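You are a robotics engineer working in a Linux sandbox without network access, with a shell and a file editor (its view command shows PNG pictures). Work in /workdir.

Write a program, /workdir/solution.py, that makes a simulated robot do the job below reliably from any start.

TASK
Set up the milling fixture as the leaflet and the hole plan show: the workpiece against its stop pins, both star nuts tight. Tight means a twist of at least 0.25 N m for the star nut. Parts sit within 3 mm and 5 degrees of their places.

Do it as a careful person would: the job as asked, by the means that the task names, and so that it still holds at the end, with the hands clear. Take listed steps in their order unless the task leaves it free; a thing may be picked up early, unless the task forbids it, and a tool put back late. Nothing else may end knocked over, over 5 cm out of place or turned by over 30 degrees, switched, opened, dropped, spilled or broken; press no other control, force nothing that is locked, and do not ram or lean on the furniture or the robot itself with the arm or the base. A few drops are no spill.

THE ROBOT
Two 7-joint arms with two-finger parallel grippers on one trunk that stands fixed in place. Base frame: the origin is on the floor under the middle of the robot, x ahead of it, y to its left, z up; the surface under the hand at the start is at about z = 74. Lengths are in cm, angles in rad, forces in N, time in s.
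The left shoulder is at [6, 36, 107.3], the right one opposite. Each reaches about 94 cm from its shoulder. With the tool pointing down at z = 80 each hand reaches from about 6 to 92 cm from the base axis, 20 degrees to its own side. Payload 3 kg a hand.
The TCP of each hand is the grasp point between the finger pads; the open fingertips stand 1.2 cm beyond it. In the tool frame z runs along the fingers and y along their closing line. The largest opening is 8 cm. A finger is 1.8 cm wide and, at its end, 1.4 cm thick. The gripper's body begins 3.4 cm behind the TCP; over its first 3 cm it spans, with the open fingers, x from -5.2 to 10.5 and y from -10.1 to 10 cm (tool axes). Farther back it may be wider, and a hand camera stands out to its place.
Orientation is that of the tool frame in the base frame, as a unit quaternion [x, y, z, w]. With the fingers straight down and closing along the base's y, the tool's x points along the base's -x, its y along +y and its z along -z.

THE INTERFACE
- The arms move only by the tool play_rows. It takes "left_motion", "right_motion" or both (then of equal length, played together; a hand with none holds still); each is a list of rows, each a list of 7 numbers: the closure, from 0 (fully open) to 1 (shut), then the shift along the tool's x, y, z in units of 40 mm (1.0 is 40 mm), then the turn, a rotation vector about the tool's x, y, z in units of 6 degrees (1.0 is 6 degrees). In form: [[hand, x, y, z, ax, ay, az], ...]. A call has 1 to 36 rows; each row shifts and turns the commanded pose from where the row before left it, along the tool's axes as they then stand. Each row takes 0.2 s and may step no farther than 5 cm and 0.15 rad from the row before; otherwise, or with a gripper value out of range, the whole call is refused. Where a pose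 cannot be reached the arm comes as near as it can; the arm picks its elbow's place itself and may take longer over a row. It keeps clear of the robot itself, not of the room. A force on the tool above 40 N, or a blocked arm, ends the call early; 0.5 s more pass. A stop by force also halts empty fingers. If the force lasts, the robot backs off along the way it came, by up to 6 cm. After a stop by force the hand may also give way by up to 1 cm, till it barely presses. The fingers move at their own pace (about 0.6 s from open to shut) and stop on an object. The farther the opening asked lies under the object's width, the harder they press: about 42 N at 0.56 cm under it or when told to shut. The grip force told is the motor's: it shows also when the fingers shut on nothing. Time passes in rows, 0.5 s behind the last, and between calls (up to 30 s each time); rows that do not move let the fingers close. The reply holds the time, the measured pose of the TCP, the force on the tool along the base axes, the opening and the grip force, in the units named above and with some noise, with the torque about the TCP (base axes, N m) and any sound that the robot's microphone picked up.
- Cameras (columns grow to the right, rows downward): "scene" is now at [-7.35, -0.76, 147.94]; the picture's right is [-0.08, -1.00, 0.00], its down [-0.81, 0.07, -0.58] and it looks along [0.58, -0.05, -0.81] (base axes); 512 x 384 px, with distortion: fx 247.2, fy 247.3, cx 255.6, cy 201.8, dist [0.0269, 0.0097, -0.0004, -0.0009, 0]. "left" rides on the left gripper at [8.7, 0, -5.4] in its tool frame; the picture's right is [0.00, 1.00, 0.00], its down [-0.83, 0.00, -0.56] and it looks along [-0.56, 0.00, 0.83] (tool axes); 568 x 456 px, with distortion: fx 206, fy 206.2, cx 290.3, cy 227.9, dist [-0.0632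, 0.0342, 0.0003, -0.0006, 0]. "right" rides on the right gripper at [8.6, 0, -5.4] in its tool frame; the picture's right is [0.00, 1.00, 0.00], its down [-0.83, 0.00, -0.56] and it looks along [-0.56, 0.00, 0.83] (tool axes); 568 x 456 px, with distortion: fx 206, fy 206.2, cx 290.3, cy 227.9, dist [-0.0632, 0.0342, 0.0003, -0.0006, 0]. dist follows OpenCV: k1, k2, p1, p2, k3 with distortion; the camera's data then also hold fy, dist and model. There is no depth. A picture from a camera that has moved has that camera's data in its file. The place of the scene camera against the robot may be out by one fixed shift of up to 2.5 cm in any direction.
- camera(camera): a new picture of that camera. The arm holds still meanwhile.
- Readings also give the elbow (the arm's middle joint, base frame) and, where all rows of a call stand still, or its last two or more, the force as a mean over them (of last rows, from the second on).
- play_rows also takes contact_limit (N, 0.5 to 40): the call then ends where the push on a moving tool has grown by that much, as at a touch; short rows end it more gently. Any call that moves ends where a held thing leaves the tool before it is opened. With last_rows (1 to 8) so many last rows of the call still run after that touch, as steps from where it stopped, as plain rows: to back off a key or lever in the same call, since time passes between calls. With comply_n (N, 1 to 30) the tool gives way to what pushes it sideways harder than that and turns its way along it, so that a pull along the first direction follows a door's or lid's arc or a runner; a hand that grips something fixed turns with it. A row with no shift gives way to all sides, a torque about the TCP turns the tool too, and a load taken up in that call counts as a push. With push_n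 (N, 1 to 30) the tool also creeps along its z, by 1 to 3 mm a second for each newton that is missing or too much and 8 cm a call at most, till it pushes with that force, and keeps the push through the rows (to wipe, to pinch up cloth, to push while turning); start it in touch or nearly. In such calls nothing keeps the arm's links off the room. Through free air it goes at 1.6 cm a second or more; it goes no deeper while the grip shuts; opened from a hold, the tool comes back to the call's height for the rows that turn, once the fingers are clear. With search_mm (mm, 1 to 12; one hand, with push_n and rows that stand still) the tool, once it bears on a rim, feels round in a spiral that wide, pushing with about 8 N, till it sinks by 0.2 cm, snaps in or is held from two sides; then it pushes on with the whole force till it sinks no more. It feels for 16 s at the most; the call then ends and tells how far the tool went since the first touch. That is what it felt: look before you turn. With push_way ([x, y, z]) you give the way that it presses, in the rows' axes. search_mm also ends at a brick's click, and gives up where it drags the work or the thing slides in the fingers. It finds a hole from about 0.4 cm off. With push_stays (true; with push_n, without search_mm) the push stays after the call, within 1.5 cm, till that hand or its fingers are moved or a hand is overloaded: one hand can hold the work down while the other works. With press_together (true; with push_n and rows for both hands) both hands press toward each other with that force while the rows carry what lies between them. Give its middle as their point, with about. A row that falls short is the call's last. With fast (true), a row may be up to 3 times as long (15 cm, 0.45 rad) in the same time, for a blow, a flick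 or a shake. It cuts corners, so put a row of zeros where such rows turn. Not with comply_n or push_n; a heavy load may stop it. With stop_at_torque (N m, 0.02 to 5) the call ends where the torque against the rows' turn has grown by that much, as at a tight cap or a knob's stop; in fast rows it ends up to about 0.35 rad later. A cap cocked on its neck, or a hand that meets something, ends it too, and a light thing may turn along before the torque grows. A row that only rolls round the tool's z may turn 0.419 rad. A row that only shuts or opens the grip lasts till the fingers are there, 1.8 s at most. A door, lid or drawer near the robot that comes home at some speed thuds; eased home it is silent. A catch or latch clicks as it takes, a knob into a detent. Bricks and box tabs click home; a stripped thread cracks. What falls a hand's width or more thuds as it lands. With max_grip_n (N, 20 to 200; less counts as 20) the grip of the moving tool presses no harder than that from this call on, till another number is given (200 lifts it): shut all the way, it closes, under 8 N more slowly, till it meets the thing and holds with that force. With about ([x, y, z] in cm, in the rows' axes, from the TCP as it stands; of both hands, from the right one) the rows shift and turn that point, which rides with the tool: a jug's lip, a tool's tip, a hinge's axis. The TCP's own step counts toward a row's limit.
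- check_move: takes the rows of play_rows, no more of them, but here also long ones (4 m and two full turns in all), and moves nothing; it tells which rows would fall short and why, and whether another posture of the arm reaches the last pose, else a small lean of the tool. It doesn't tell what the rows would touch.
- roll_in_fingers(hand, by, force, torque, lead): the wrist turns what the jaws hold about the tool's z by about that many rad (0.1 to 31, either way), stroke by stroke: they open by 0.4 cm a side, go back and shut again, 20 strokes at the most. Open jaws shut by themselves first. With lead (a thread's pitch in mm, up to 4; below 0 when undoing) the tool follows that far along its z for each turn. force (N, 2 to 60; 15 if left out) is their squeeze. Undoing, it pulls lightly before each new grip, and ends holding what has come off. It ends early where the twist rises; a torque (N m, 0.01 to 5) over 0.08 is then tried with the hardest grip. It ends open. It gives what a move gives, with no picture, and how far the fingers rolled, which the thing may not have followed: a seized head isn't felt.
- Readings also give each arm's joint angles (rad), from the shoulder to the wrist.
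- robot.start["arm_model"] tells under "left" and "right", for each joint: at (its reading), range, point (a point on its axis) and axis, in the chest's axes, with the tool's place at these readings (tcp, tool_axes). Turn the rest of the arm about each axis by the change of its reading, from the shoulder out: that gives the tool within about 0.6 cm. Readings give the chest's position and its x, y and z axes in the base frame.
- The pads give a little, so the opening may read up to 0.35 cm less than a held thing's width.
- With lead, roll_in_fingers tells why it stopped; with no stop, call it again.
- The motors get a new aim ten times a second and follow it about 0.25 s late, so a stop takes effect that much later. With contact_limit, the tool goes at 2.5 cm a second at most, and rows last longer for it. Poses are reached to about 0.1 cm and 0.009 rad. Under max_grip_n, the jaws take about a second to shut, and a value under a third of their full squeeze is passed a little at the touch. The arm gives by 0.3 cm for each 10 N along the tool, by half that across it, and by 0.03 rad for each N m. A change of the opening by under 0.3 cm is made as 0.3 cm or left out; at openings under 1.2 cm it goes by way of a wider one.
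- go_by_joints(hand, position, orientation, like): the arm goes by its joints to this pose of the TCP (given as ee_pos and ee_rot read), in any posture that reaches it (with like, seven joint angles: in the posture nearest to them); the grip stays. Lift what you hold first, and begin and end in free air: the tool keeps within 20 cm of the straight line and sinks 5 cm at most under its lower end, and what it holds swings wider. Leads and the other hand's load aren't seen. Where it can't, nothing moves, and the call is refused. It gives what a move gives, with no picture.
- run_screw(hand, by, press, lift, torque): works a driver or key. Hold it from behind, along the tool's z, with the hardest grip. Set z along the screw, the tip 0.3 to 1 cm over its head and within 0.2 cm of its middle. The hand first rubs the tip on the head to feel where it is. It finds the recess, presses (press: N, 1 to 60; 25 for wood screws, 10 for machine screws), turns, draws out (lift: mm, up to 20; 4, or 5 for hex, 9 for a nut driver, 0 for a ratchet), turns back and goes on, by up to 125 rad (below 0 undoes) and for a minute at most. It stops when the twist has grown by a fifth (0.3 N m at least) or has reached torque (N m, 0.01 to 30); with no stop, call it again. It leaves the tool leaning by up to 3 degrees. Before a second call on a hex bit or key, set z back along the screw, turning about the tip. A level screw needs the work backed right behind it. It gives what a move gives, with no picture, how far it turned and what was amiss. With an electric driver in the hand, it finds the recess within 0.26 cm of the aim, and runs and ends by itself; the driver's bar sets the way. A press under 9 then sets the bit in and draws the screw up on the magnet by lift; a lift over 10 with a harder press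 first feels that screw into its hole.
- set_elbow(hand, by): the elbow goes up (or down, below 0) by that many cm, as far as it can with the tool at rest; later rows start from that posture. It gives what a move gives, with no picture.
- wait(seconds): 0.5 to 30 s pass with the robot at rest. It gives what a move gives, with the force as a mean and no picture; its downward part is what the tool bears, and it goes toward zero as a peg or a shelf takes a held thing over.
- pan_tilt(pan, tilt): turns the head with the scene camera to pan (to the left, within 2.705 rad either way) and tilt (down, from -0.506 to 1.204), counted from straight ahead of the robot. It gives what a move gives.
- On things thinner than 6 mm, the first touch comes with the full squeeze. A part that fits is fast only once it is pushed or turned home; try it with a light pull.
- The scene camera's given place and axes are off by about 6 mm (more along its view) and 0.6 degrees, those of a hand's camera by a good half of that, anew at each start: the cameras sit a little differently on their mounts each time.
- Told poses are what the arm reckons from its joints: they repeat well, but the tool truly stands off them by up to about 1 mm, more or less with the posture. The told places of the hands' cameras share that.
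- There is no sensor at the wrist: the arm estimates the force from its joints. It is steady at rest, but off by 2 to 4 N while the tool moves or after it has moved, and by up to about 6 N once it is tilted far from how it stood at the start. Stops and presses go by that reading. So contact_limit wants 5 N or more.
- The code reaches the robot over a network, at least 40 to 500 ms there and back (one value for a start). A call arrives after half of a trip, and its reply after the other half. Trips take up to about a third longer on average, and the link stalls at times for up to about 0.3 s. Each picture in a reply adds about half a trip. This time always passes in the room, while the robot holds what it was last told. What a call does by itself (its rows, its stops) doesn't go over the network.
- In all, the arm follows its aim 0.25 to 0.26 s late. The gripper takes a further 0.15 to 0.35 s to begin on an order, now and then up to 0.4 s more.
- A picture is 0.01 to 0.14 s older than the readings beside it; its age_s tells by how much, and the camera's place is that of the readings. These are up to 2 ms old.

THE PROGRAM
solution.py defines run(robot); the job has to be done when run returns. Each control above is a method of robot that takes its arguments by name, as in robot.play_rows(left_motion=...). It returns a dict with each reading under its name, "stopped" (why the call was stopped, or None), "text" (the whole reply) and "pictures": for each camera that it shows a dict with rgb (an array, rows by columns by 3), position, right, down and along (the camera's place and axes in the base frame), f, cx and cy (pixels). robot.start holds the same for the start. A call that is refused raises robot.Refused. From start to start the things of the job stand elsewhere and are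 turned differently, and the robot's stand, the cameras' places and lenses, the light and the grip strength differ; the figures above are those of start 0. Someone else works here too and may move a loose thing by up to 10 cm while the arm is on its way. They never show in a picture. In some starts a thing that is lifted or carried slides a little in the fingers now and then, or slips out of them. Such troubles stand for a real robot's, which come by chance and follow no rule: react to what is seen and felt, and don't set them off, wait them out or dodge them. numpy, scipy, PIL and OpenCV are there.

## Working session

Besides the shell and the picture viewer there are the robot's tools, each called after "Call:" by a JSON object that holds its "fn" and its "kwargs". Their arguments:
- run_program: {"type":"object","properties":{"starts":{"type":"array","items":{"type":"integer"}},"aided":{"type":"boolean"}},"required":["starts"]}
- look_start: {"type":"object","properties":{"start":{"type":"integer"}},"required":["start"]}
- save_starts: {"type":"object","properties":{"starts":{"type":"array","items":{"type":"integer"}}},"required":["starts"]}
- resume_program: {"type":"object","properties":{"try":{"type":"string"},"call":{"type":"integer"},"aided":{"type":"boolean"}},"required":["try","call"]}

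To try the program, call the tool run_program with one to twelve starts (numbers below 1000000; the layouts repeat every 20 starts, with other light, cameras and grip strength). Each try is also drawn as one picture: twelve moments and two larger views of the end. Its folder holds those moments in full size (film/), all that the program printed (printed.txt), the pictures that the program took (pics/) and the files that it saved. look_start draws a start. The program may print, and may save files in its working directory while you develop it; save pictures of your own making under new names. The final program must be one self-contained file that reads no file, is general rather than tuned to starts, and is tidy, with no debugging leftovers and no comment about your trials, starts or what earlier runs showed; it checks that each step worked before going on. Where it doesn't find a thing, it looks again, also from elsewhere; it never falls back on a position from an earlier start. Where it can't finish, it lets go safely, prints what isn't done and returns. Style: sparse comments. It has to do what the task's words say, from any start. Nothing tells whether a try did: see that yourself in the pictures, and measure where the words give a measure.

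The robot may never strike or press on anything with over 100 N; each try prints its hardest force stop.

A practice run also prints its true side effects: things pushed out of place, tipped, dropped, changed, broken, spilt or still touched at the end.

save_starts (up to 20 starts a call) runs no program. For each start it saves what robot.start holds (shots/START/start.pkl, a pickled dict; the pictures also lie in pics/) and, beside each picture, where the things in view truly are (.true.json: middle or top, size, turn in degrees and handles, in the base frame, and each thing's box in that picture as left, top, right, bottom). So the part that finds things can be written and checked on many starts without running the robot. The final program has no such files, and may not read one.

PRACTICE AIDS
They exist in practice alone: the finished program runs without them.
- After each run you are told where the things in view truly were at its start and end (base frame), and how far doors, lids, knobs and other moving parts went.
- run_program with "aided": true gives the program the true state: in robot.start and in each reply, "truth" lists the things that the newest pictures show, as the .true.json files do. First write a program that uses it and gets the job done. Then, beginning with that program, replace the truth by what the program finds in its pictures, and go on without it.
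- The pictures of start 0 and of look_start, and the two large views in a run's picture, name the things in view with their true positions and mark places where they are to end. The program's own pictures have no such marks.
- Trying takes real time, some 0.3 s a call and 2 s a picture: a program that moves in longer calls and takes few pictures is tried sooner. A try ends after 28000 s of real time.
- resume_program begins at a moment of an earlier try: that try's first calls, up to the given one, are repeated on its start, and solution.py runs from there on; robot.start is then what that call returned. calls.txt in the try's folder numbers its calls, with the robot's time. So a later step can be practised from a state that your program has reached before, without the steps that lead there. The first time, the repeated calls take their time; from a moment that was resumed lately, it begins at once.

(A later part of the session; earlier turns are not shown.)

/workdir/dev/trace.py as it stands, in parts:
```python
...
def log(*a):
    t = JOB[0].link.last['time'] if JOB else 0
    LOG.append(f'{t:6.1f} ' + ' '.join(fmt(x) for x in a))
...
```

Call:
{"fn": "run_program", "kwargs": {"starts": [60,61,62,63,64,65,66,67,68,69,70,71]}}

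```text
start 60: the program ran to its end; ended at 1356 s after 638 calls; force stops 0; side effects: none; picture: runs/017_start60/film.png
truly, at the start (base frame, cm): rest pad middle [53.0, 47.6, 75.3], turned 109.0 degrees; rest pad middle [40.3, 33.2, 75.3], turned 42.0 degrees; rest pad middle [32.6, 8.0, 75.3], turned 59.0 degrees; stop pin middle [40.3, 37.5, 75.9], turned 131.0 degrees; stop pin middle [38.5, 21.7, 75.9], turned -106.0 degrees; stop pin middle [58.7, 35.9, 75.9], turned 123.0 degrees; heel post middle [38.1, 44.0, 76.3], turned -127.0 degrees; heel post middle [60.2, 20.9, 76.3], turned -61.0 degrees; datum ball middle [59.2, 50.4, 76.5], turned 28.0 degrees; tool setter middle [33.0, -1.9, 76.7], turned 83.0 degrees; aluminium workpiece middle [36.4, -39.8, 75.7], turned 33.0 degrees; strap clamp middle [35.0, -17.5, 74.6], turned -109.0 degrees; thick washer middle [41.2, -25.0, 74.4], turned 141.0 degrees; strap clamp middle [50.1, -56.9, 74.6], turned 147.0 degrees; thick washer middle [58.1, -24.4, 74.4], turned -171.0 degrees; star nut middle [53.2, -19.2, 75.1], turned -93.0 degrees
truly, at the end (base frame, cm): rest pad middle [47.5, 0.0, 76.0], turned 143.0 degrees; rest pad middle [50.5, -6.0, 76.0], turned 146.0 degrees; stop pin middle [47.5, 9.0, 76.6], turned 94.0 degrees; heel post middle [50.5, -12.0, 77.0], turned -127.0 degrees; heel post middle [50.5, 12.0, 77.0], turned -152.0 degrees; datum ball middle [56.5, 12.0, 77.2], turned -137.0 degrees; tool setter middle [44.5, -9.0, 77.4], turned -82.0 degrees; aluminium workpiece middle [49.7, 0.0, 79.1], turned 90.0 degrees; strap clamp middle [50.6, -9.3, 79.8], turned -91.0 degrees; thick washer middle [50.5, -9.0, 80.8], turned 42.0 degrees; strap clamp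 middle [50.5, 9.4, 79.8], turned 90.0 degrees; thick washer middle [50.5, 8.9, 80.8], turned -166.0 degrees; star nut middle [50.5, -9.0, 82.3], turned -63.0 degrees; star nut middle [50.5, 9.0, 82.3], turned -170.0 degrees; pin stand middle [48.5, 32.0, 75.0], turned -90.0 degrees
the rest pad did not go home; trying again
DROP rest pad [51.62 35.71 78.18]
the rest pad slipped out; trying again
the washer slipped out; trying again
DROP washer [50.57 -8.91 84.72]
the washer slipped out; trying again
the washer is not where it was; trying again
the washer is not where it was; trying again
the washer is not where it was; trying again
DROP star nut [54.05 -19.26 80.85]
the star nut slipped out; trying again
DROP datum ball [57.34 23.89 78.57]
the datum ball slipped out; trying again

start 61: the program ran to its end; ended at 759 s after 408 calls; force stops 1, the hardest at 40 N; side effects: none; picture: runs/017_start61/film.png
truly, at the start (base frame, cm): rest pad middle [30.8, 24.7, 75.3], turned -5.0 degrees; rest pad middle [30.4, -7.7, 75.3], turned 69.0 degrees; rest pad middle [32.4, 17.2, 75.3], turned 108.0 degrees; stop pin middle [40.7, 36.3, 75.9], turned -9.0 degrees; stop pin middle [37.6, 15.1, 76.4], turned 54.0 degrees; stop pin middle [46.3, 17.0, 76.4], turned -90.0 degrees; heel post middle [50.1, 34.4, 76.3], turned -121.0 degrees; heel post middle [35.3, 10.5, 76.3], turned 98.0 degrees; datum ball middle [25.8, -0.9, 76.5], turned -175.0 degrees; tool setter middle [52.2, 14.9, 76.7], turned -152.0 degrees; aluminium workpiece middle [35.3, -38.1, 75.7], turned -179.0 degrees; strap clamp middle [27.1, -22.6, 74.6], turned 27.0 degrees; thick washer middle [51.6, -38.3, 74.4], turned 69.0 degrees; strap clamp middle [33.3, -58.4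, 74.6], turned -81.0 degrees; thick washer middle [29.4, -47.4, 74.4], turned 104.0 degrees; star nut middle [37.7, -45.9, 75.1], turned -8.0 degrees
truly, at the end (base frame, cm): rest pad middle [45.5, -9.0, 76.0], turned -65.0 degrees; rest pad middle [42.5, -15.0, 76.0], turned 113.0 degrees; rest pad middle [45.5, -21.0, 76.0], turned 148.0 degrees; stop pin middle [48.5, -9.0, 76.6], turned -77.0 degrees; stop pin middle [27.9, 8.1, 75.1], turned 20.0 degrees; stop pin middle [42.5, -6.0, 76.6], turned 135.0 degrees; heel post middle [50.1, 34.4, 76.3], turned -121.0 degrees; heel post middle [35.3, 10.5, 76.3], turned 98.0 degrees; datum ball middle [25.8, -0.9, 76.5], turned -175.0 degrees; tool setter middle [52.2, 14.9, 76.7], turned -152.0 degrees; aluminium workpiece middle [35.3, -38.1, 75.7], turned -179.0 degrees; strap clamp middle [27.1, -22.6, 74.6], turned 27.0 degrees; thick washer middle [51.6, -38.3, 74.4], turned 69.0 degrees; strap clamp middle [33.3, -58.4, 74.6], turned -81.0 degrees; thick washer middle [29.4, -47.4, 74.4], turned 104.0 degrees; star nut middle [37.7, -45.9, 75.1], turned -8.0 degrees
the rest pad slipped out; trying again
the rest pad is not seen in its place; trying again
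DROP stop pin [48.44 -9.11 81.01]
the stop pin slipped out; trying again
DROP stop pin [45.52 7.97 81.24]
the stop pin slipped out; trying again
the stop pin slipped out; trying again
the fingers missed the stop pin; trying again
DROP stop pin [47.89 -6.40 83.44]
the stop pin slipped out; trying again
DROP stop pin [31.43 -1.88 85.05]
the stop pin slipped out; trying again
the right arm did not get through; trying again
the right arm did not get through; trying again
the right arm did not get through; trying again
the right arm did not get through; trying again
the right arm did not get through; trying again
the right arm did not get through; trying again
the right arm did not get through; trying again
the right arm did not get through; trying again
the right arm did not get through; trying again
the right arm did not get through; trying again
the right arm did not get through; trying again
the right arm did not get through; trying again
the right arm did not get through; trying again
the right arm did not get through; trying again
the right arm did not get through; trying again
the right arm did not get through; trying again
the right arm did not get through; trying again
the right arm did not get through; trying again
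Stopped: the stop pin could not be put in. Not done: stop pin D7, workpiece C5, heel post C1, heel post C9, strap clamp C2, strap clamp C8, washer C2, washer C8, star nut C2, star nut C8, tool setter A8, datum ball E1

start 62: the program ran to its end; ended at 1759 s after 741 calls; force stops 0; side effects: none; picture: runs/017_start62/film.png
truly, at the start (base frame, cm): rest pad middle [61.8, 20.6, 75.3], turned -34.0 degrees; rest pad middle [36.3, 30.8, 75.3], turned 14.0 degrees; rest pad middle [36.2, -3.6, 75.3], turned 134.0 degrees; stop pin middle [43.3, 33.3, 75.9], turned -165.0 degrees; stop pin middle [37.2, 22.3, 75.9], turned -68.0 degrees; stop pin middle [70.0, 31.4, 75.9], turned -106.0 degrees; heel post middle [43.9, 23.1, 76.3], turned -83.0 degrees; heel post middle [44.3, 44.4, 76.3], turned -15.0 degrees; datum ball middle [68.8, 13.6, 76.5], turned -68.0 degrees; tool setter middle [41.2, 5.2, 76.7], turned 180.0 degrees; aluminium workpiece middle [42.6, -30.6, 75.7], turned 72.0 degrees; strap clamp middle [54.6, -29.7, 74.6], turned 73.0 degrees; thick washer middle [62.0, -19.9, 74.4], turned -99.0 degrees; strap clamp middle [66.3, -43.4, 74.6], turned -50.0 degrees; thick washer middle [38.9, -18.4, 74.4], turned -110.0 degrees; star nut middle [68.2, -29.9, 75.1], turned -124.0 degrees
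truly, at the end (base frame, cm): rest pad middle [55.5, -6.0, 76.0], turned -172.0 degrees; rest pad middle [52.5, 0.0, 76.0], turned -152.0 degrees; stop pin middle [58.5, -6.0, 76.6], turned -27.0 degrees; stop pin middle [58.5, 6.0, 76.6], turned -9.0 degrees; stop pin middle [52.5, 9.0, 76.6], turned -105.0 degrees; heel post middle [55.5, 12.0, 77.0], turned -173.0 degrees; heel post middle [55.5, -12.0, 77.0], turned 18.0 degrees; datum ball middle [61.5, 12.0, 77.2], turned 142.0 degrees; tool setter middle [49.5, -9.0, 77.4], turned -135.0 degrees; aluminium workpiece middle [54.7, 0.1, 79.1], turned 90.0 degrees; strap clamp middle [55.5, 9.3, 79.8], turned 89.0 degrees; strap clamp middle [55.6, -9.3, 79.8], turned -91.0 degrees; thick washer middle [55.6, -9.0, 80.8], turned -109.0 degrees; star nut middle [55.5, -9.0, 82.3], turned -93.0 degrees; star nut middle [55.5, 9.0, 82.3], turned -168.0 degrees
DROP rest pad [58.39 12.96 83.55]
the rest pad slipped out; trying again
DROP rest pad [54.52 -4.93 83.44]
the rest pad slipped out; trying again
the rest pad is not where it was; trying again
DROP stop pin [54.51 13.48 83.52]
the stop pin slipped out; trying again
the stop pin is not where it was; trying again
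DROP stop pin [54.03 -2.63 82.99]
the stop pin slipped out; trying again
DROP heel post [51.90 22.85 81.06]
the heel post slipped out; trying again
DROP heel post [50.05 19.74 81.83]
the heel post slipped out; trying again

start 63: the program ran to its end; ended at 1678 s after 725 calls; force stops 2, the hardest at 40 N; side effects: none; picture: runs/017_start63/film.png
truly, at the start (base frame, cm): rest pad middle [64.5, 34.4, 75.3], turned 12.0 degrees; rest pad middle [37.3, 15.8, 75.3], turned 56.0 degrees; rest pad middle [38.7, 29.4, 75.3], turned 147.0 degrees; stop pin middle [61.8, 40.1, 75.9], turned 27.0 degrees; stop pin middle [50.7, 27.2, 76.4], turned -90.0 degrees; stop pin middle [67.8, 20.2, 75.9], turned 24.0 degrees; heel post middle [37.2, 42.4, 76.3], turned -15.0 degrees; heel post middle [37.0, 10.8, 76.3], turned 110.0 degrees; datum ball middle [45.0, 35.1, 76.5], turned -92.0 degrees; tool setter middle [63.5, 21.0, 75.3], turned -90.0 degrees; aluminium workpiece middle [44.8, -27.6, 75.7], turned 122.0 degrees; strap clamp middle [66.9, -23.8, 74.6], turned -87.0 degrees; thick washer middle [41.3, 5.2, 74.4], turned 143.0 degrees; strap clamp middle [58.4, -40.2, 74.6], turned -69.0 degrees; thick washer middle [51.9, -40.4, 74.4], turned -68.0 degrees; star nut middle [55.8, -23.7, 75.1], turned -144.0 degrees
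truly, at the end (base frame, cm): rest pad middle [52.5, 0.0, 76.0], turned 12.0 degrees; rest pad middle [55.5, -6.0, 76.0], turned 42.0 degrees; stop pin middle [58.5, -6.0, 76.6], turned 44.0 degrees; stop pin middle [52.5, 9.0, 76.6], turned -135.0 degrees; stop pin middle [58.5, 6.0, 76.6], turned 83.0 degrees; heel post middle [55.5, -12.0, 77.0], turned 27.0 degrees; datum ball middle [61.5, 12.0, 77.2], turned -77.0 degrees; tool setter middle [49.5, -9.0, 77.4], turned -179.0 degrees; aluminium workpiece middle [54.7, 0.1, 79.1], turned 90.0 degrees; strap clamp middle [55.6, -9.3, 79.8], turned -91.0 degrees; thick washer middle [55.5, -8.9, 80.8], turned 143.0 degrees; strap clamp middle [55.5, 9.2, 79.8], turned 89.0 degrees; star nut middle [55.5, -9.0, 82.3], turned -121.0 degrees; star nut middle [55.5, 9.0, 82.3], turned -152.0 degrees
DROP rest pad [50.10 0.49 81.15]
the rest pad slipped out; trying again
DROP stop pin [54.19 14.69 82.00]
the stop pin slipped out; trying again
the workpiece is not where it was; trying again
DROP heel post [55.58 11.93 81.97]
the heel post slipped out; trying again
DROP star nut [55.73 -12.84 83.46]
the star nut slipped out; trying again

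start 64: the program ran to its end; ended at 1467 s after 679 calls; force stops 0; side effects: none; picture: runs/017_start64/film.png
truly, at the start (base frame, cm): rest pad middle [28.7, 20.4, 75.3], turned -177.0 degrees; rest pad middle [56.0, 33.3, 75.3], turned -147.0 degrees; rest pad middle [33.9, 45.6, 75.3], turned 115.0 degrees; stop pin middle [26.6, 30.5, 75.9], turned 151.0 degrees; stop pin middle [40.7, 22.2, 76.4], turned -90.0 degrees; stop pin middle [55.1, 28.3, 75.9], turned -38.0 degrees; heel post middle [45.0, 43.1, 76.3], turned 101.0 degrees; heel post middle [53.1, 17.7, 76.3], turned -6.0 degrees; datum ball middle [31.7, 13.3, 76.5], turned -170.0 degrees; tool setter middle [30.8, 4.5, 76.7], turned 159.0 degrees; aluminium workpiece middle [33.1, -37.4, 75.7], turned -87.0 degrees; strap clamp middle [32.6, -21.8, 74.6], turned -77.0 degrees; thick washer middle [54.9, -47.2, 74.4], turned 73.0 degrees; strap clamp middle [44.3, -34.5, 74.6], turned 92.0 degrees; thick washer middle [25.8, -23.9, 74.4], turned 94.0 degrees; star nut middle [55.2, -30.5, 75.1], turned 74.0 degrees
truly, at the end (base frame, cm): rest pad middle [45.5, -11.0, 76.0], turned -87.0 degrees; rest pad middle [42.5, -5.0, 76.0], turned -147.0 degrees; stop pin middle [48.5, -11.0, 76.7], turned -153.0 degrees; stop pin middle [42.5, 4.0, 76.7], turned -63.0 degrees; heel post middle [45.5, -17.0, 77.0], turned 103.0 degrees; heel post middle [45.5, 7.0, 77.0], turned -96.0 degrees; datum ball middle [51.5, 7.0, 77.2], turned 159.0 degrees; tool setter middle [39.5, -14.0, 77.4], turned -140.0 degrees; aluminium workpiece middle [44.7, -4.9, 79.1], turned -90.0 degrees; strap clamp middle [45.6, -14.3, 79.8], turned -90.0 degrees; thick washer middle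 [45.5, 3.9, 80.8], turned 44.0 degrees; strap clamp middle [45.5, 4.2, 79.8], turned 90.0 degrees; thick washer middle [45.5, -14.1, 80.8], turned 94.0 degrees; star nut middle [45.5, -14.0, 82.3], turned 102.0 degrees; star nut middle [45.5, 4.0, 82.3], turned 87.0 degrees; pin stand middle [43.2, 30.4, 75.0], turned -111.0 degrees
DROP stop pin [44.84 11.03 79.36]
the stop pin slipped out; trying again
the right arm did not get through; trying again
the right arm did not get through; trying again
the right arm did not get through; trying again
the right arm did not get through; trying again
the right arm did not get through; trying again
the right arm did not get through; trying again
the right arm did not get through; trying again
the right arm did not get through; trying again
the right arm did not get through; trying again
the right arm did not get through; trying again
the right arm did not get through; trying again
the washer slipped out; trying again
DROP washer [48.55 -13.07 83.50]
the washer slipped out; trying again

start 65: the program ran to its end; ended at 792 s after 443 calls; force stops 0; side effects: none; picture: runs/017_start65/film.png
truly, at the start (base frame, cm): rest pad middle [36.7, 18.2, 75.3], turned -174.0 degrees; rest pad middle [34.2, 9.0, 75.3], turned 107.0 degrees; rest pad middle [59.0, 33.8, 75.3], turned 70.0 degrees; stop pin middle [46.1, 35.6, 76.4], turned -90.0 degrees; stop pin middle [32.7, 17.8, 75.9], turned -101.0 degrees; stop pin middle [67.6, 28.6, 75.9], turned -146.0 degrees; heel post middle [32.8, 1.4, 76.3], turned 177.0 degrees; heel post middle [61.0, 42.3, 76.3], turned 82.0 degrees; datum ball middle [66.4, 18.3, 76.5], turned 169.0 degrees; tool setter middle [40.5, 31.3, 76.7], turned -2.0 degrees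; aluminium workpiece middle [36.1, -40.9, 75.7], turned 102.0 degrees; strap clamp middle [35.2, -24.4, 74.6], turned 58.0 degrees; thick washer middle [60.5, -33.8, 74.4], turned 60.0 degrees; strap clamp middle [46.0, -25.2, 74.6], turned 88.0 degrees; thick washer middle [36.0, -7.4, 74.4], turned -14.0 degrees; star nut middle [54.1, -24.6, 75.1], turned 165.0 degrees
truly, at the end (base frame, cm): rest pad middle [50.5, -6.0, 76.0], turned -107.0 degrees; rest pad middle [50.5, 6.0, 76.0], turned -12.0 degrees; rest pad middle [47.5, 0.0, 76.0], turned 70.0 degrees; stop pin middle [47.5, 9.0, 76.6], turned -135.0 degrees; stop pin middle [54.2, -6.6, 77.2], turned 24.0 degrees; stop pin middle [53.5, 6.0, 76.6], turned -175.0 degrees; heel post middle [32.8, 1.4, 76.3], turned 177.0 degrees; heel post middle [61.0, 42.3, 76.3], turned 82.0 degrees; datum ball middle [66.4, 18.3, 76.5], turned 169.0 degrees; tool setter middle [40.5, 31.3, 76.7], turned -2.0 degrees; aluminium workpiece middle [36.1, -40.9, 75.7], turned 102.0 degrees; strap clamp middle [35.2, -24.4, 74.6], turned 58.0 degrees; thick washer middle [60.5, -33.8, 74.4], turned 60.0 degrees; strap clamp middle [46.0, -25.2, 74.6], turned 88.0 degrees; thick washer middle [36.0, -7.4, 74.4], turned -14.0 degrees; star nut middle [54.1, -24.6, 75.1], turned 165.0 degrees
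DROP stop pin [41.91 12.96 80.67]
the stop pin slipped out; trying again
DROP stop pin [53.51 -5.98 81.43]
the stop pin slipped out; trying again
the stop pin is not where it was; trying again
the stop pin is not where it was; trying again
the stop pin is not where it was; trying again
the stop pin is not where it was; trying again
   self.recover(max(self.arms, key=lambda a: (a.held is not None, not a.parked)), goal)
    ~~~~~~~~~~~~^^^^^^^^^^^^^^^^^^^^^^^^^^^^^^^^^^^^^^^^^^^^^^^^^^^^^^^^^^^^^^^^^^^^^^^^
  File "solution.py", line 1477, in recover
    self.hunt(arm, place)
    ~~~~~~~~~^^^^^^^^^^^^
  File "solution.py", line 1565, in g
    r = f(self, *a, **k)
  File "solution.py", line 1243, in hunt
    self.survey()
    ~~~~~~~~~~~^^
  File "solution.py", line 1612, in __survey
    if NS[0] > 3: raise SystemError('too many surveys')
                  ^^^^^^^^^^^^^^^^^^^^^^^^^^^^^^^^^^^^^
SystemError: too many surveys

start 66: the program ran to its end; ended at 1157 s after 524 calls; force stops 0; side effects: fx stop1 on the floor; picture: runs/017_start66/film.png
truly, at the start (base frame, cm): rest pad middle [73.1, 32.9, 75.3], turned 51.0 degrees; rest pad middle [75.4, 37.5, 75.3], turned 108.0 degrees; rest pad middle [70.6, 9.2, 75.3], turned 162.0 degrees; stop pin middle [53.1, 36.1, 75.9], turned -151.0 degrees; stop pin middle [55.1, 16.4, 75.9], turned -37.0 degrees; stop pin middle [66.3, 22.0, 76.4], turned -90.0 degrees; heel post middle [49.4, -4.1, 76.3], turned 175.0 degrees; heel post middle [49.8, 25.5, 76.3], turned -27.0 degrees; datum ball middle [47.8, 7.1, 76.5], turned -146.0 degrees; tool setter middle [48.1, 35.3, 76.7], turned 20.0 degrees; aluminium workpiece middle [51.8, -50.2, 75.7], turned 144.0 degrees; strap clamp middle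 [50.8, -27.3, 74.6], turned 61.0 degrees; thick washer middle [56.4, -38.1, 74.4], turned -72.0 degrees; strap clamp middle [67.2, -30.7, 74.6], turned -36.0 degrees; thick washer middle [70.3, -55.0, 74.4], turned 153.0 degrees; star nut middle [67.1, -38.5, 75.1], turned 1.0 degrees
truly, at the end (base frame, cm): rest pad middle [65.5, -4.0, 76.0], turned 96.0 degrees; rest pad middle [65.5, -16.0, 76.0], turned 72.0 degrees; rest pad middle [62.5, -10.0, 76.0], turned 165.0 degrees; stop pin middle [62.5, -1.0, 76.6], turned -157.0 degrees; stop pin middle [68.5, -3.9, 76.6], turned -99.0 degrees; heel post middle [49.4, -4.1, 76.3], turned 175.0 degrees; heel post middle [49.8, 25.5, 76.3], turned -27.0 degrees; datum ball middle [47.8, 7.1, 76.5], turned -146.0 degrees; tool setter middle [48.1, 35.3, 76.7], turned 20.0 degrees; aluminium workpiece middle [51.8, -50.2, 75.7], turned 144.0 degrees; strap clamp middle [50.8, -27.3, 74.6], turned 61.0 degrees; thick washer middle [56.4, -38.1, 74.4], turned -72.0 degrees; strap clamp middle [67.2, -30.7, 74.6], turned -36.0 degrees; star nut middle [67.1, -38.5, 75.1], turned 1.0 degrees; star nut middle [64.4, -49.5, 75.1], turned -6.0 degrees; grid plate middle [65.5, -10.0, 78.1], turned -90.0 degrees
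DROP rest pad [72.98 25.01 79.95]
the rest pad slipped out; trying again
DROP rest pad [62.52 -9.91 78.75]
the rest pad slipped out; trying again
the rest pad is not where it was; trying again
the rest pad did not go home; trying again
DROP stop pin [61.31 8.93 79.22]
the stop pin slipped out; trying again
the stop pin is not where it was; trying again
the stop pin is not where it was; trying again
the stop pin is not where it was; trying again
the stop pin is not where it was; trying again
the stop pin is not where it was; trying again
   self.recover(max(self.arms, key=lambda a: (a.held is not None, not a.parked)), goal)
    ~~~~~~~~~~~~^^^^^^^^^^^^^^^^^^^^^^^^^^^^^^^^^^^^^^^^^^^^^^^^^^^^^^^^^^^^^^^^^^^^^^^^
  File "solution.py", line 1477, in recover
    self.hunt(arm, place)
    ~~~~~~~~~^^^^^^^^^^^^
  File "solution.py", line 1565, in g
    r = f(self, *a, **k)
  File "solution.py", line 1243, in hunt
    self.survey()
    ~~~~~~~~~~~^^
  File "solution.py", line 1612, in __survey
    if NS[0] > 3: raise SystemError('too many surveys')
                  ^^^^^^^^^^^^^^^^^^^^^^^^^^^^^^^^^^^^^
SystemError: too many surveys

start 67: the program ran to its end; ended at 1595 s after 661 calls; force stops 0; side effects: none; picture: runs/017_start67/film.png
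truly, at the start (base frame, cm): rest pad middle [45.2, 23.5, 75.3], turned 8.0 degrees; rest pad middle [40.3, 5.9, 75.3], turned -11.0 degrees; rest pad middle [40.2, -3.3, 75.3], turned 15.0 degrees; stop pin middle [39.4, 25.2, 75.9], turned 123.0 degrees; stop pin middle [45.0, 13.4, 75.9], turned 174.0 degrees; stop pin middle [64.2, 10.3, 75.9], turned -105.0 degrees; heel post middle [66.4, 23.9, 76.3], turned 98.0 degrees; heel post middle [40.4, -10.8, 76.3], turned 72.0 degrees; datum ball middle [47.2, 35.1, 76.5], turned -103.0 degrees; tool setter middle [40.3, 36.4, 76.7], turned 84.0 degrees; aluminium workpiece middle [44.1, -48.7, 75.7], turned 91.0 degrees; strap clamp middle [67.7, -25.5, 74.6], turned -91.0 degrees; thick washer middle [41.9, -36.3, 74.4], turned -52.0 degrees; strap clamp middle [53.8, -37.3, 74.6], turned 118.0 degrees; thick washer middle [70.1, -55.8, 74.4], turned -31.0 degrees; star nut middle [55.5, -52.4, 75.1], turned 161.0 degrees
truly, at the end (base frame, cm): rest pad middle [55.5, -21.0, 76.0], turned 84.0 degrees; rest pad middle [52.5, -15.0, 76.0], turned 31.0 degrees; stop pin middle [58.5, -21.0, 76.6], turned 45.0 degrees; stop pin middle [58.5, -9.0, 76.6], turned 5.0 degrees; stop pin middle [52.5, -5.9, 76.7], turned -153.0 degrees; heel post middle [55.5, -3.0, 77.0], turned 8.0 degrees; heel post middle [55.5, -27.0, 77.0], turned 154.0 degrees; datum ball middle [61.5, -3.0, 77.2], turned -148.0 degrees; tool setter middle [49.5, -24.0, 77.4], turned -66.0 degrees; aluminium workpiece middle [54.7, -14.9, 79.1], turned -90.0 degrees; strap clamp middle [55.5, -24.3, 79.8], turned -90.0 degrees; thick washer middle [55.5, -23.9, 80.8], turned -51.0 degrees; strap clamp middle [55.4, -5.6, 79.8], turned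 90.0 degrees; thick washer middle [55.5, -5.9, 80.8], turned -31.0 degrees; star nut middle [55.5, -6.0, 82.3], turned -165.0 degrees; star nut middle [55.5, -24.0, 82.3], turned 71.0 degrees
DROP stop pin [52.41 0.91 78.73]
the stop pin slipped out; trying again
DROP stop pin [47.08 6.13 78.26]
the stop pin slipped out; trying again
DROP stop pin [52.36 -10.86 82.73]
the stop pin slipped out; trying again

start 68: the program ran to its end; ended at 860 s after 540 calls; force stops 0; side effects: none; picture: runs/017_start68/film.png
truly, at the start (base frame, cm): rest pad middle [52.7, 39.9, 75.3], turned -24.0 degrees; rest pad middle [62.7, 15.8, 75.3], turned -64.0 degrees; rest pad middle [30.2, 15.3, 75.3], turned -11.0 degrees; stop pin middle [27.8, 37.3, 75.9], turned 170.0 degrees; stop pin middle [28.2, 22.3, 75.9], turned 174.0 degrees; stop pin middle [52.7, 32.7, 75.0], turned 90.0 degrees; heel post middle [28.0, 27.6, 76.3], turned 59.0 degrees; heel post middle [55.9, 24.4, 76.3], turned -177.0 degrees; datum ball middle [56.6, 30.4, 76.5], turned -88.0 degrees; tool setter middle [57.3, 35.9, 76.7], turned 139.0 degrees; aluminium workpiece middle [30.7, -32.5, 75.7], turned -119.0 degrees; strap clamp middle [43.8, -20.4, 74.6], turned -139.0 degrees; thick washer middle [31.7, -20.6, 74.4], turned 14.0 degrees; strap clamp middle [45.9, -55.0, 74.6], turned -106.0 degrees; thick washer middle [27.3, -4.9, 74.4], turned 138.0 degrees; star nut middle [57.8, -36.8, 75.1], turned 96.0 degrees
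truly, at the end (base frame, cm): rest pad middle [45.5, -6.2, 77.5], turned 83.0 degrees; rest pad middle [42.5, 0.0, 76.0], turned -109.0 degrees; rest pad middle [45.5, 6.0, 76.0], turned -71.0 degrees; stop pin middle [48.5, 6.0, 76.6], turned 155.0 degrees; stop pin middle [42.5, 9.0, 76.6], turned 54.0 degrees; stop pin middle [48.5, -6.0, 76.6], turned 45.0 degrees; heel post middle [28.0, 27.6, 76.3], turned 59.0 degrees; heel post middle [55.9, 24.4, 76.3], turned -177.0 degrees; datum ball middle [56.6, 30.4, 76.5], turned -88.0 degrees; tool setter middle [57.3, 35.9, 76.7], turned 139.0 degrees; aluminium workpiece middle [27.6, -14.0, 75.7], turned 45.0 degrees; strap clamp middle [43.8, -20.4, 74.6], turned -139.0 degrees; thick washer middle [31.7, -20.6, 74.4], turned 14.0 degrees; strap clamp middle [45.9, -55.0, 74.6], turned -106.0 degrees; thick washer middle [27.3, -4.9, 74.4], turned 138.0 degrees; star nut middle [57.8, -36.8, 75.1], turned 96.0 degrees
DROP rest pad [43.34 2.67 81.71]
the rest pad slipped out; trying again
the rest pad is not where it was; trying again
the rest pad is not where it was; trying again
the rest pad is not where it was; trying again
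DROP rest pad [37.14 5.88 80.63]
the rest pad slipped out; trying again
the stop pin is not seen in its place; trying again
the hand met something on its way; trying again
the hand met something on its way; trying again
the hand met something on its way; trying again
the hand met something on its way; trying again
the hand met something on its way; trying again
the hand met something on its way; trying again
the hand met something on its way; trying again
the hand met something on its way; trying again
the hand met something on its way; trying again
the hand met something on its way; trying again
Stopped: the workpiece could not be put in. Not done: workpiece C5, heel post C1, heel post C9, strap clamp C2, strap clamp C8, washer C2, washer C8, star nut C2, star nut C8, tool setter A8, datum ball E1

start 69: the program ran to its end; ended at 1226 s after 565 calls; force stops 0; side effects: none; picture: runs/017_start69/film.png
truly, at the start (base frame, cm): rest pad middle [44.7, 37.3, 75.3], turned 177.0 degrees; rest pad middle [67.7, 16.8, 75.3], turned -76.0 degrees; rest pad middle [65.9, 42.7, 75.3], turned -146.0 degrees; stop pin middle [40.0, 26.8, 75.9], turned 90.0 degrees; stop pin middle [53.0, 16.8, 76.4], turned -95.0 degrees; stop pin middle [58.9, 21.1, 76.4], turned -95.0 degrees; heel post middle [50.2, 21.7, 76.6], turned 160.0 degrees; heel post middle [45.4, 25.9, 76.3], turned -126.0 degrees; datum ball middle [66.1, 22.1, 76.5], turned 27.0 degrees; tool setter middle [37.5, 8.7, 76.7], turned 162.0 degrees; aluminium workpiece middle [41.4, -49.2, 75.7], turned 111.0 degrees; strap clamp middle [40.0, -28.8, 74.6], turned 50.0 degrees; thick washer middle [50.2, -29.0, 74.4], turned -86.0 degrees; strap clamp middle [54.8, -51.2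, 74.6], turned 104.0 degrees; thick washer middle [50.0, -35.3, 74.4], turned 6.0 degrees; star nut middle [67.6, -43.0, 75.1], turned -157.0 degrees
truly, at the end (base frame, cm): rest pad middle [52.5, -10.0, 76.0], turned 177.0 degrees; rest pad middle [55.5, -4.0, 76.0], turned 154.0 degrees; stop pin middle [52.5, -0.9, 76.6], turned -120.0 degrees; heel post middle [55.5, -21.9, 77.0], turned -101.0 degrees; heel post middle [55.5, 2.0, 77.0], turned -141.0 degrees; datum ball middle [61.5, 2.0, 77.2], turned 107.0 degrees; tool setter middle [49.5, -19.0, 77.4], turned -4.0 degrees; aluminium workpiece middle [54.7, -9.9, 79.1], turned -90.0 degrees; strap clamp middle [55.6, -19.3, 79.8], turned -90.0 degrees; thick washer middle [55.6, -1.0, 80.8], turned -86.0 degrees; strap clamp middle [55.6, -0.7, 79.8], turned 90.0 degrees; thick washer middle [55.5, -19.0, 80.8], turned 7.0 degrees; star nut middle [55.5, -19.0, 82.3], turned -132.0 degrees; star nut middle [55.5, -1.0, 82.3], turned 31.0 degrees
the heel post is not where it was; trying again
DROP strap clamp [48.28 -23.72 81.93]
the strap clamp slipped out; trying again
DROP star nut [61.97 -23.34 81.58]
the star nut slipped out; trying again
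DROP star nut [69.45 -38.02 79.78]
the star nut slipped out; trying again
DROP datum ball [63.33 9.53 78.40]
the datum ball slipped out; trying again

start 70: the program ran to its end; ended at 2255 s after 778 calls; force stops 4, the hardest at 40 N; side effects: none; picture: runs/017_start70/film.png
truly, at the start (base frame, cm): rest pad middle [28.7, 14.8, 75.3], turned 105.0 degrees; rest pad middle [27.2, -4.4, 75.3], turned 173.0 degrees; rest pad middle [27.4, 9.3, 75.3], turned 146.0 degrees; stop pin middle [52.8, 31.4, 75.9], turned 143.0 degrees; stop pin middle [40.7, 12.2, 76.4], turned -90.0 degrees; stop pin middle [54.1, 13.4, 75.9], turned -66.0 degrees; heel post middle [51.8, 22.2, 76.3], turned -86.0 degrees; heel post middle [28.0, 1.2, 76.3], turned 177.0 degrees; datum ball middle [52.1, 9.2, 76.5], turned -169.0 degrees; tool setter middle [32.7, -6.5, 76.7], turned -180.0 degrees; aluminium workpiece middle [35.6, -48.1, 75.7], turned 98.0 degrees; strap clamp middle [52.1, -43.1, 74.6], turned -148.0 degrees; thick washer middle [29.1, -13.8, 74.4], turned 47.0 degrees; strap clamp middle [29.2, -23.3, 74.6], turned -134.0 degrees; thick washer middle [37.4, -34.0, 74.4], turned 5.0 degrees; star nut middle [54.9, -57.1, 75.1], turned -113.0 degrees
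truly, at the end (base frame, cm): rest pad middle [42.5, -15.0, 76.0], turned 173.0 degrees; stop pin middle [48.5, -9.0, 76.6], turned 128.0 degrees; stop pin middle [48.5, -21.0, 76.6], turned 117.0 degrees; stop pin middle [42.5, -6.0, 76.7], turned 49.0 degrees; heel post middle [45.5, -27.0, 77.0], turned -86.0 degrees; heel post middle [45.5, -3.0, 77.0], turned 169.0 degrees; datum ball middle [51.5, -3.0, 77.2], turned 176.0 degrees; tool setter middle [39.5, -24.0, 77.4], turned 1.0 degrees; aluminium workpiece middle [44.7, -14.9, 79.1], turned 90.0 degrees; strap clamp middle [45.5, -5.7, 79.8], turned 90.0 degrees; thick washer middle [45.5, -6.0, 80.8], turned 48.0 degrees; strap clamp middle [45.6, -24.2, 79.8], turned -91.0 degrees; thick washer middle [45.4, -24.0, 80.8], turned -20.0 degrees; star nut middle [45.5, -6.0, 82.3], turned -92.0 degrees; star nut middle [45.5, -24.0, 82.3], turned -75.0 degrees
DROP rest pad [34.08 2.82 80.32]
the rest pad slipped out; trying again
DROP rest pad [35.24 2.96 82.32]
the rest pad slipped out; trying again
DROP stop pin [41.43 4.67 80.00]
the stop pin slipped out; trying again
DROP strap clamp [43.67 -7.90 84.30]
the strap clamp slipped out; trying again
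DROP strap clamp [38.93 -15.45 82.08]
the strap clamp slipped out; trying again
DROP star nut [45.64 -26.13 83.50]
the star nut slipped out; trying again
the star nut did not get tight; trying again

start 71: the program ran to its end; ended at 675 s after 351 calls; force stops 1, the hardest at 40 N; side effects: none; picture: runs/017_start71/film.png
truly, at the start (base frame, cm): rest pad middle [58.7, 3.6, 75.3], turned 149.0 degrees; rest pad middle [31.0, 1.6, 75.3], turned 12.0 degrees; rest pad middle [58.2, 9.9, 75.3], turned 167.0 degrees; stop pin middle [36.3, 9.4, 75.9], turned -92.0 degrees; stop pin middle [45.7, 12.2, 76.4], turned -90.0 degrees; stop pin middle [51.3, 17.0, 76.4], turned -90.0 degrees; heel post middle [55.9, 19.1, 76.3], turned 129.0 degrees; heel post middle [30.7, -3.8, 76.3], turned -6.0 degrees; datum ball middle [37.9, 5.1, 76.5], turned 47.0 degrees; tool setter middle [35.5, 26.3, 76.7], turned 33.0 degrees; aluminium workpiece middle [40.8, -40.9, 75.7], turned 104.0 degrees; strap clamp middle [61.0, -39.5, 74.6], turned -78.0 degrees; thick washer middle [48.9, -33.5, 74.4], turned -111.0 degrees; strap clamp middle [35.2, -57.5, 74.6], turned 36.0 degrees; thick washer middle [33.9, -28.3, 74.4], turned 164.0 degrees; star nut middle [50.9, -43.3, 75.1], turned 120.0 degrees
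truly, at the end (base frame, cm): rest pad middle [48.8, -24.1, 77.0], turned -91.0 degrees; rest pad middle [45.6, -15.2, 76.0], turned 1.0 degrees; rest pad middle [34.5, -18.1, 75.3], turned 130.0 degrees; stop pin middle [36.3, 9.4, 75.9], turned -92.0 degrees; stop pin middle [45.7, 12.2, 76.4], turned -90.0 degrees; stop pin middle [51.3, 17.0, 76.4], turned -90.0 degrees; heel post middle [55.9, 19.1, 76.3], turned 129.0 degrees; heel post middle [30.7, -3.8, 76.3], turned -6.0 degrees; datum ball middle [37.9, 5.1, 76.5], turned 47.0 degrees; tool setter middle [35.5, 26.3, 76.7], turned 33.0 degrees; aluminium workpiece middle [40.8, -40.9, 75.7], turned 104.0 degrees; strap clamp middle [61.0, -39.5, 74.6], turned -78.0 degrees; thick washer middle [48.9, -33.5, 74.4], turned -111.0 degrees; strap clamp middle [35.2, -57.5, 74.6], turned 36.0 degrees; thick washer middle [33.9, -28.3, 74.4], turned 164.0 degrees; star nut middle [50.9, -43.3, 75.1], turned 120.0 degrees
DROP rest pad [50.55 -21.11 83.56]
the rest pad slipped out; trying again
the rest pad is not where it was; trying again
the rest pad is not seen in its place; trying again
the rest pad is not where it was; trying again
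the rest pad is not where it was; trying again
the rest pad is not where it was; trying again
the hand met something on its way; trying again
the hand met something on its way; trying again
the rest pad did not go home; trying again
Stopped: the rest pad could not be put in. Not done: rest pad C7, stop pin B2, stop pin D3, stop pin D7, workpiece C5, heel post C1, heel post C9, strap clamp C2, strap clamp C8, washer C2, washer C8, star nut C2, star nut C8, tool setter A8, datum ball E1
```

```bash
cd /workdir; W=250 ./why 017_start64 'did not get through' 14 12; echo; W=250 ./why 017_start61 'did not get through' 8 8; grep -h '  elbow' runs/017_*/log.txt | cut -c1-170 | head -12; grep -c '  elbow' runs/017_*/log.txt; grep -h untwist runs/017_*/log.txt | wc -l
```

```text
 211.2 track (#43 #44) <stop pin [40.86 22.15 74.56] t0 h5 s0.72 e0.74r>
 212.6 shut_on R(y0 l0) 1.99 <stop pin [0.02 0.00 4.12] t180 h-180 s0.00 e0.00> <stop pin [-0.03 -0.03 4.11] t180 h-180 s0.00 e0.76>
 213.5 > lower left <stop pin [48.61 0.90 74.74] t0 h-15 s0.00 e0.00> 1.50 True
 215.7 left {} (44.88 11.04 83.53) (-0.20 0.00 0.00) w 0.00 stopped in row 5 (left hand): the held thing left the tool; 
!! DROP stop pin [44.84 11.03 79.36]
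!! the stop pin slipped out; trying again
 216.9 > hunt left [44.87 11.00 83.48]
 227.1 set_elbow left {by:20.00} (44.79 11.41 89.85) (-0.80 -0.30 0.00) w 7.99 left hand out of reach, approached as far as the arm can:row 1
 227.1 elbow left (-0.07 0.05 0.63 2.53 -0.05 0.57 -0.67) (-0.07 0.05 0.63 2.53 -0.05 0.57 -0.67) [0.00 -0.03 -0.01]
 229.9 update (#46 #47 #48 #49) True 
 229.9 > pick right <stop pin [26.73 30.35 74.06] t0 h-4 s0.65 e0.67r> grip([0.00 0.00 3.40] c0.00 True) <stop pin [26.73 30.35 74.06] t0 h0 s0.00 e0.00> 3.00
 236.5 set_elbow left {by:20.00} (41.48 8.32 89.26) (-0.30 1.10 -0.20) w 7.99 left hand out of reach, approached as far as the arm can:row 1
 236.5 elbow left (0.02 0.04 0.68 2.57 -0.64 0.57 -1.22) (0.02 0.04 0.68 2.57 -0.64 0.57 -1.22) [0.00 0.00 0.00]
 246.7 right {} (26.32 29.26 86.13) (-1.30 1.50 -0.70) w 7.99 right hand out of reach, approached as far as the arm can:row 24 (row 24: the arm would meet the other arm; short by 1.0 cm and 0.0 rad)
!! the right arm did not get through; trying again
 247.5 > hunt right [26.33 29.30 86.18]
 253.7 right {} (24.67 23.38 87.37) (-1.30 0.60 0.10) w 7.99 right hand out of reach, approached as far as the arm can:row 11 (row 11: the arm would meet the other arm; short by 0.4 cm and 0.07 rad)
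 257.8 right {} (25.06 29.07 89.65) (-1.60 0.20 1.00) w 7.99 right hand out of reach, approached as far as the arm can:row 4 (row 4: the arm would meet the other arm; short by 0.4 cm and 0.105 rad)
!! the right arm did not get through; trying again
 258.6 > hunt right [25.07 29.11 89.70]
 264.7 > untwist
 269.6 go_by_joints right {position:(29.59 -64.06 98.13) orientation:(0.00 1.00 0.00 0.00) like:(-0.87 0.10 0.00 2.40 0.00 0.60 -0.87)} (29.60 -64.09 98.12) (-0.50 -0.10 -0.60) w 7.99 
 279.6 right {} (24.57 24.76 87.65) (-2.70 2.30 2.20) w 7.99 right hand out of reach, approached as far as the arm can:row 10 (row 10: the arm would meet the other arm; short by 0.7 cm and 0.122 rad)
!! the right arm did not get through; trying again
 280.4 > hunt right [24.58 24.80 87.70]
 286.0 > untwist
 291.0 go_by_joints right {position:(29.99 -64.03 98.54) orientation:(-0.00 1.00 -0.00 0.00) like:(-0.86 0.10 0.00 2.40 0.00 0.60 -0.86)} (30.03 -64.03 98.50) (1.40 0.60 0.90) w 7.99 

 688.8 track (#106 #107) <stop pin [58.15 -11.01 75.03] t90 h3 s0.49 e0.52r>
 691.6 shut_on R(y91 l0) 0.88 <stop pin [0.39 -0.00 0.90] t90 h28 s0.00 e0.00> <stop pin [0.35 -0.00 0.91] t91 h168 s0.00 e0.45>
 691.6 > hand_over right
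 697.6 right {} (31.40 -2.33 85.92) (-0.20 1.00 -2.70) w 1.39 heard:thud
!! DROP stop pin [31.43 -1.88 85.05]
!! the stop pin slipped out; trying again
 698.8 > hunt right [31.43 -2.24 85.96]
 703.8 right {} (30.86 -21.21 90.38) (-1.40 2.00 -3.60) w 2.99 right hand out of reach, approached as far as the arm can:row 7 (row 7: joint 5, 6 at its end (1 is at the shoulder); short by 0.5 cm and 0.035 rad)
!! the right arm did not get through; trying again
 705.1 > hunt right [30.89 -21.12 90.42]
 706.7 right {} (30.88 -21.19 90.23) (-0.30 1.20 -2.20) w 7.99 right hand out of reach, approached as far as the arm can:row 1 (row 1: joint 5, 6 at its end (1 is at the shoulder); short by 0.2 cm and 0.07 rad)
!! the right arm did not get through; trying again
 707.7 > hunt right [30.91 -21.10 90.27]
 708.8 right {} (30.88 -21.18 90.15) (0.60 0.80 -3.50) w 7.99 right hand out of reach, approached as far as the arm can:row 1 (row 1: joint 5, 6 at its end (1 is at the shoulder); short by 0.2 cm and 0.052 rad)
!! the right arm did not get through; trying again
 709.7 > hunt right [30.91 -21.09 90.19]
 711.5 right {} (31.03 -21.50 89.78) (-1.30 0.90 -2.00) w 7.99 right hand out of reach, approached as far as the arm can:row 4 (row 4: joint 5, 6 at its end (1 is at the shoulder); short by 0.3 cm and 0.07 rad)
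  19.3   elbow right (0.29 0.26 0.52 2.20 -0.64 0.76 -1.31) (0.29 0.26 0.52 2.20 -0.64 0.76 -1.30) [0.00 0.00 0.00]
  58.2   elbow left (0.00 -0.03 0.59 2.37 0.20 1.06 0.46) (0.00 -0.03 0.59 2.37 0.20 1.06 0.46) [0.00 -0.01 -0.01]
 110.5   elbow left (0.04 0.19 0.70 2.71 0.30 0.39 0.97) (0.04 0.19 0.70 2.71 0.30 0.39 0.97) [0.00 -0.02 0.01]
 172.2   elbow left (-0.06 0.07 0.75 2.64 -0.10 0.72 -0.01) (-0.06 0.07 0.75 2.64 -0.10 0.72 -0.01) [-0.01 0.00 0.00]
 183.8   elbow left (-0.03 0.20 0.69 2.63 -0.27 0.63 0.12) (-0.03 0.20 0.69 2.62 -0.27 0.63 0.12) [0.02 -0.01 0.00]
 231.4   elbow left (-0.71 -0.03 0.71 2.54 0.04 0.62 -0.74) (-0.71 -0.03 0.71 2.54 0.04 0.62 -0.74) [0.00 -0.01 0.00]
 243.2   elbow left (-0.60 -0.05 0.75 2.60 -0.49 0.58 -1.35) (-0.60 -0.05 0.75 2.60 -0.48 0.58 -1.35) [0.00 0.01 0.01]
 443.1   elbow left (-0.32 -0.49 -0.57 2.74 -0.35 0.85 -0.61) (-0.47 -0.46 -0.42 2.75 -0.24 0.83 -0.68) [0.00 -0.01 0.00]
 683.0   elbow right (1.06 0.17 -0.70 2.33 0.54 0.85 0.84) (1.06 0.17 -0.70 2.33 0.54 0.85 0.84) [0.00 0.00 0.00]
 709.3   elbow right (1.05 0.17 -0.70 2.33 0.53 0.86 0.86) (1.05 0.17 -0.70 2.33 0.53 0.86 0.86) [0.00 -0.01 -0.01]
 735.0   elbow right (1.04 0.17 -0.68 2.33 0.53 0.86 0.85) (1.04 0.17 -0.68 2.33 0.53 0.86 0.85) [0.00 -0.01 -0.01]
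1280.2   elbow left (-0.30 0.23 0.52 2.31 -0.20 0.64 -0.56) (-0.30 0.23 0.52 2.31 -0.20 0.64 -0.56) [0.01 -0.01 0.00]
runs/017_start60/log.txt:12
runs/017_start61/log.txt:17
runs/017_start62/log.txt:18
runs/017_start63/log.txt:25
runs/017_start64/log.txt:27
runs/017_start65/log.txt:30
runs/017_start66/log.txt:17
runs/017_start67/log.txt:9
runs/017_start68/log.txt:17
runs/017_start69/log.txt:9
runs/017_start70/log.txt:24
runs/017_start71/log.txt:21
42
```

```bash
cd /workdir && cat > lv <<'E'
#!/bin/sh
# lv run pattern n : compact log incl. non-elbow lines from the first match on
grep -v '^          \|elbow\|drift #\|  slide #.*[0-9]$\| park ' /workdir/runs/$1/log.txt | sed 's/stopped in row \([0-9]*\) ([a-z]* hand): the force on the tool change.*/TOUCH r\1/; s/stops so far[^N]*N//; s/play_rows//; s/  */ /g; s/ s0.00 e0.00//g; s/; trying again//' | uniq | awk -v p="$2" 'index($0,p){f=1} f' | head -${3:-30} | cut -c1-${W:-190}
E
chmod +x lv; ./lv 017_start66 'DROP stop' 34; echo; ./lv 017_start65 'DROP stop pin [53' 16
```

```text
!! DROP stop pin [61.31 8.93 79.22]
!! the stop pin slipped out
 571.1 > hunt left [61.20 8.69 83.54]
 587.9 update (#86 #87 #88 #89) True 
 587.9 > pick right <stop pin [59.80 12.31 74.51] t0 h2 s0.48 e0.48r> grip([0.00 0.00 4.10] c0.10 True) <stop pin [59.80 12.31 74.51] t0 h0> 3.00
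 599.6 > untwist
 604.6 go_by_joints left {position:(29.83 64.01 98.08) orientation:(0.00 1.00 -0.00 -0.00) like:(-0.87 0.10 0.00 2.40 0.00 0.60 -0.86)} (29.84 64.00 98.07) (2.10 -0.60 0.00) w 8.00 
 612.3 track (#90) <stop pin [59.70 12.28 74.51] t0 h4 s0.27 e0.36r>
 618.9 track (#90 #91) None
!! the stop pin is not where it was
 621.0 > hunt right [59.62 12.30 78.72]
 635.9 update (#92 #93 #94 #95) True 
 635.9 > pick right <stop pin [59.66 12.26 74.51] t0 h-0 s0.48 e0.49r> grip([0.00 0.00 4.10] c0.10 True) <stop pin [59.66 12.26 74.51] t0 h150> 3.00
 642.4 track (#96) None
!! the stop pin is not where it was
 644.2 > hunt right [59.67 12.24 86.59]
 661.5 update (#97 #98 #99 #100) True 
 661.5 > pick right <stop pin [59.67 12.30 74.51] t0 h1 s0.50 e0.51r> grip([0.00 0.00 4.10] c0.10 True) <stop pin [59.67 12.30 74.51] t0 h150> 3.00
 668.5 track (#101) None
!! the stop pin is not where it was
 670.2 > hunt right [59.63 12.31 86.60]
 687.4 update (#102 #103 #104 #105) True 
 687.4 > drag <stop pin [59.68 12.27 74.51] t0 h0 s0.47 e0.48r>
 711.1 left {contact_limit:7.00} (59.90 12.47 79.30) (1.80 -0.60 1.50) w 0.00 TOUCH r18
 714.4 left {push_n:7.00 push_way:(-0.00 0.00 1.00)} (53.84 12.43 78.65) (2.00 -1.10 1.40) w 0.00 
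 716.3 left {} (53.85 12.33 82.63) (0.40 -0.40 -0.30) w 0.00 heard:thud, thud, thud
 716.3 > hunt left [53.88 12.33 82.65]
 731.8 update (#106 #107 #108 #109) False 
 731.8 > survey
 812.3 update (#110 #111 #112 #113 #114 #115 #116 #117 #118 #119 #120 #121 #122 #123 #124 #125 #126 #127 #128 #129) False 
 812.3 > pick right <stop pin [79.51 -17.43 83.08] t176 h180 s0.33 e0.36> grip([0.00 0.00 -0.05] c0.00 False) <stop pin [79.51 -17.43 83.08] t176 h179> 1.98
 846.5 track (#130) <stop pin [79.37 -17.50 83.15] t177 h-179 s0.31 e0.36>
 854.0 track (#130 #131) None
!! the stop pin is not where it was

!! DROP stop pin [53.51 -5.98 81.43]
!! the stop pin slipped out
 325.5 > hunt right [53.57 -6.00 84.82]
 342.5 update (#63 #64 #65 #66) True 
 342.5 at_goal False <stop pin [52.04 -5.22 77.23] t90 h-147 s0.53 e0.54r> [-0.04 -1.46 -0.16]
 342.5 > drag <stop pin [52.04 -5.22 77.23] t90 h-147 s0.53 e0.54r>
 357.0 right {contact_limit:7.00} (54.43 -7.58 79.47) (0.20 -1.10 0.30) w 0.00 TOUCH r18
 359.2 right {push_n:7.00 push_way:(0.24 -0.00 0.97)} (57.30 -7.54 79.02) (-1.40 -0.40 -0.90) w 0.00 
 360.1 > hunt right [57.35 -7.55 83.11]
 375.7 update (#67 #68 #69 #70) False 
 375.7 > survey
 438.1 update (#71 #72 #73 #74 #75 #76 #77 #78 #79 #80 #81 #82 #83 #84 #85 #86 #87 #88 #89 #90) False 
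 438.1 > pick left <stop pin [41.88 6.36 76.20] t0 h2 s0.33 e0.34r> grip([0.00 0.00 4.10] c0.10 True) <stop pin [41.88 6.36 76.20] t0 h0> 3.00
 469.1 track (#91) None
!! the stop pin is not where it was
 470.1 > hunt left [41.74 6.41 88.27]
```

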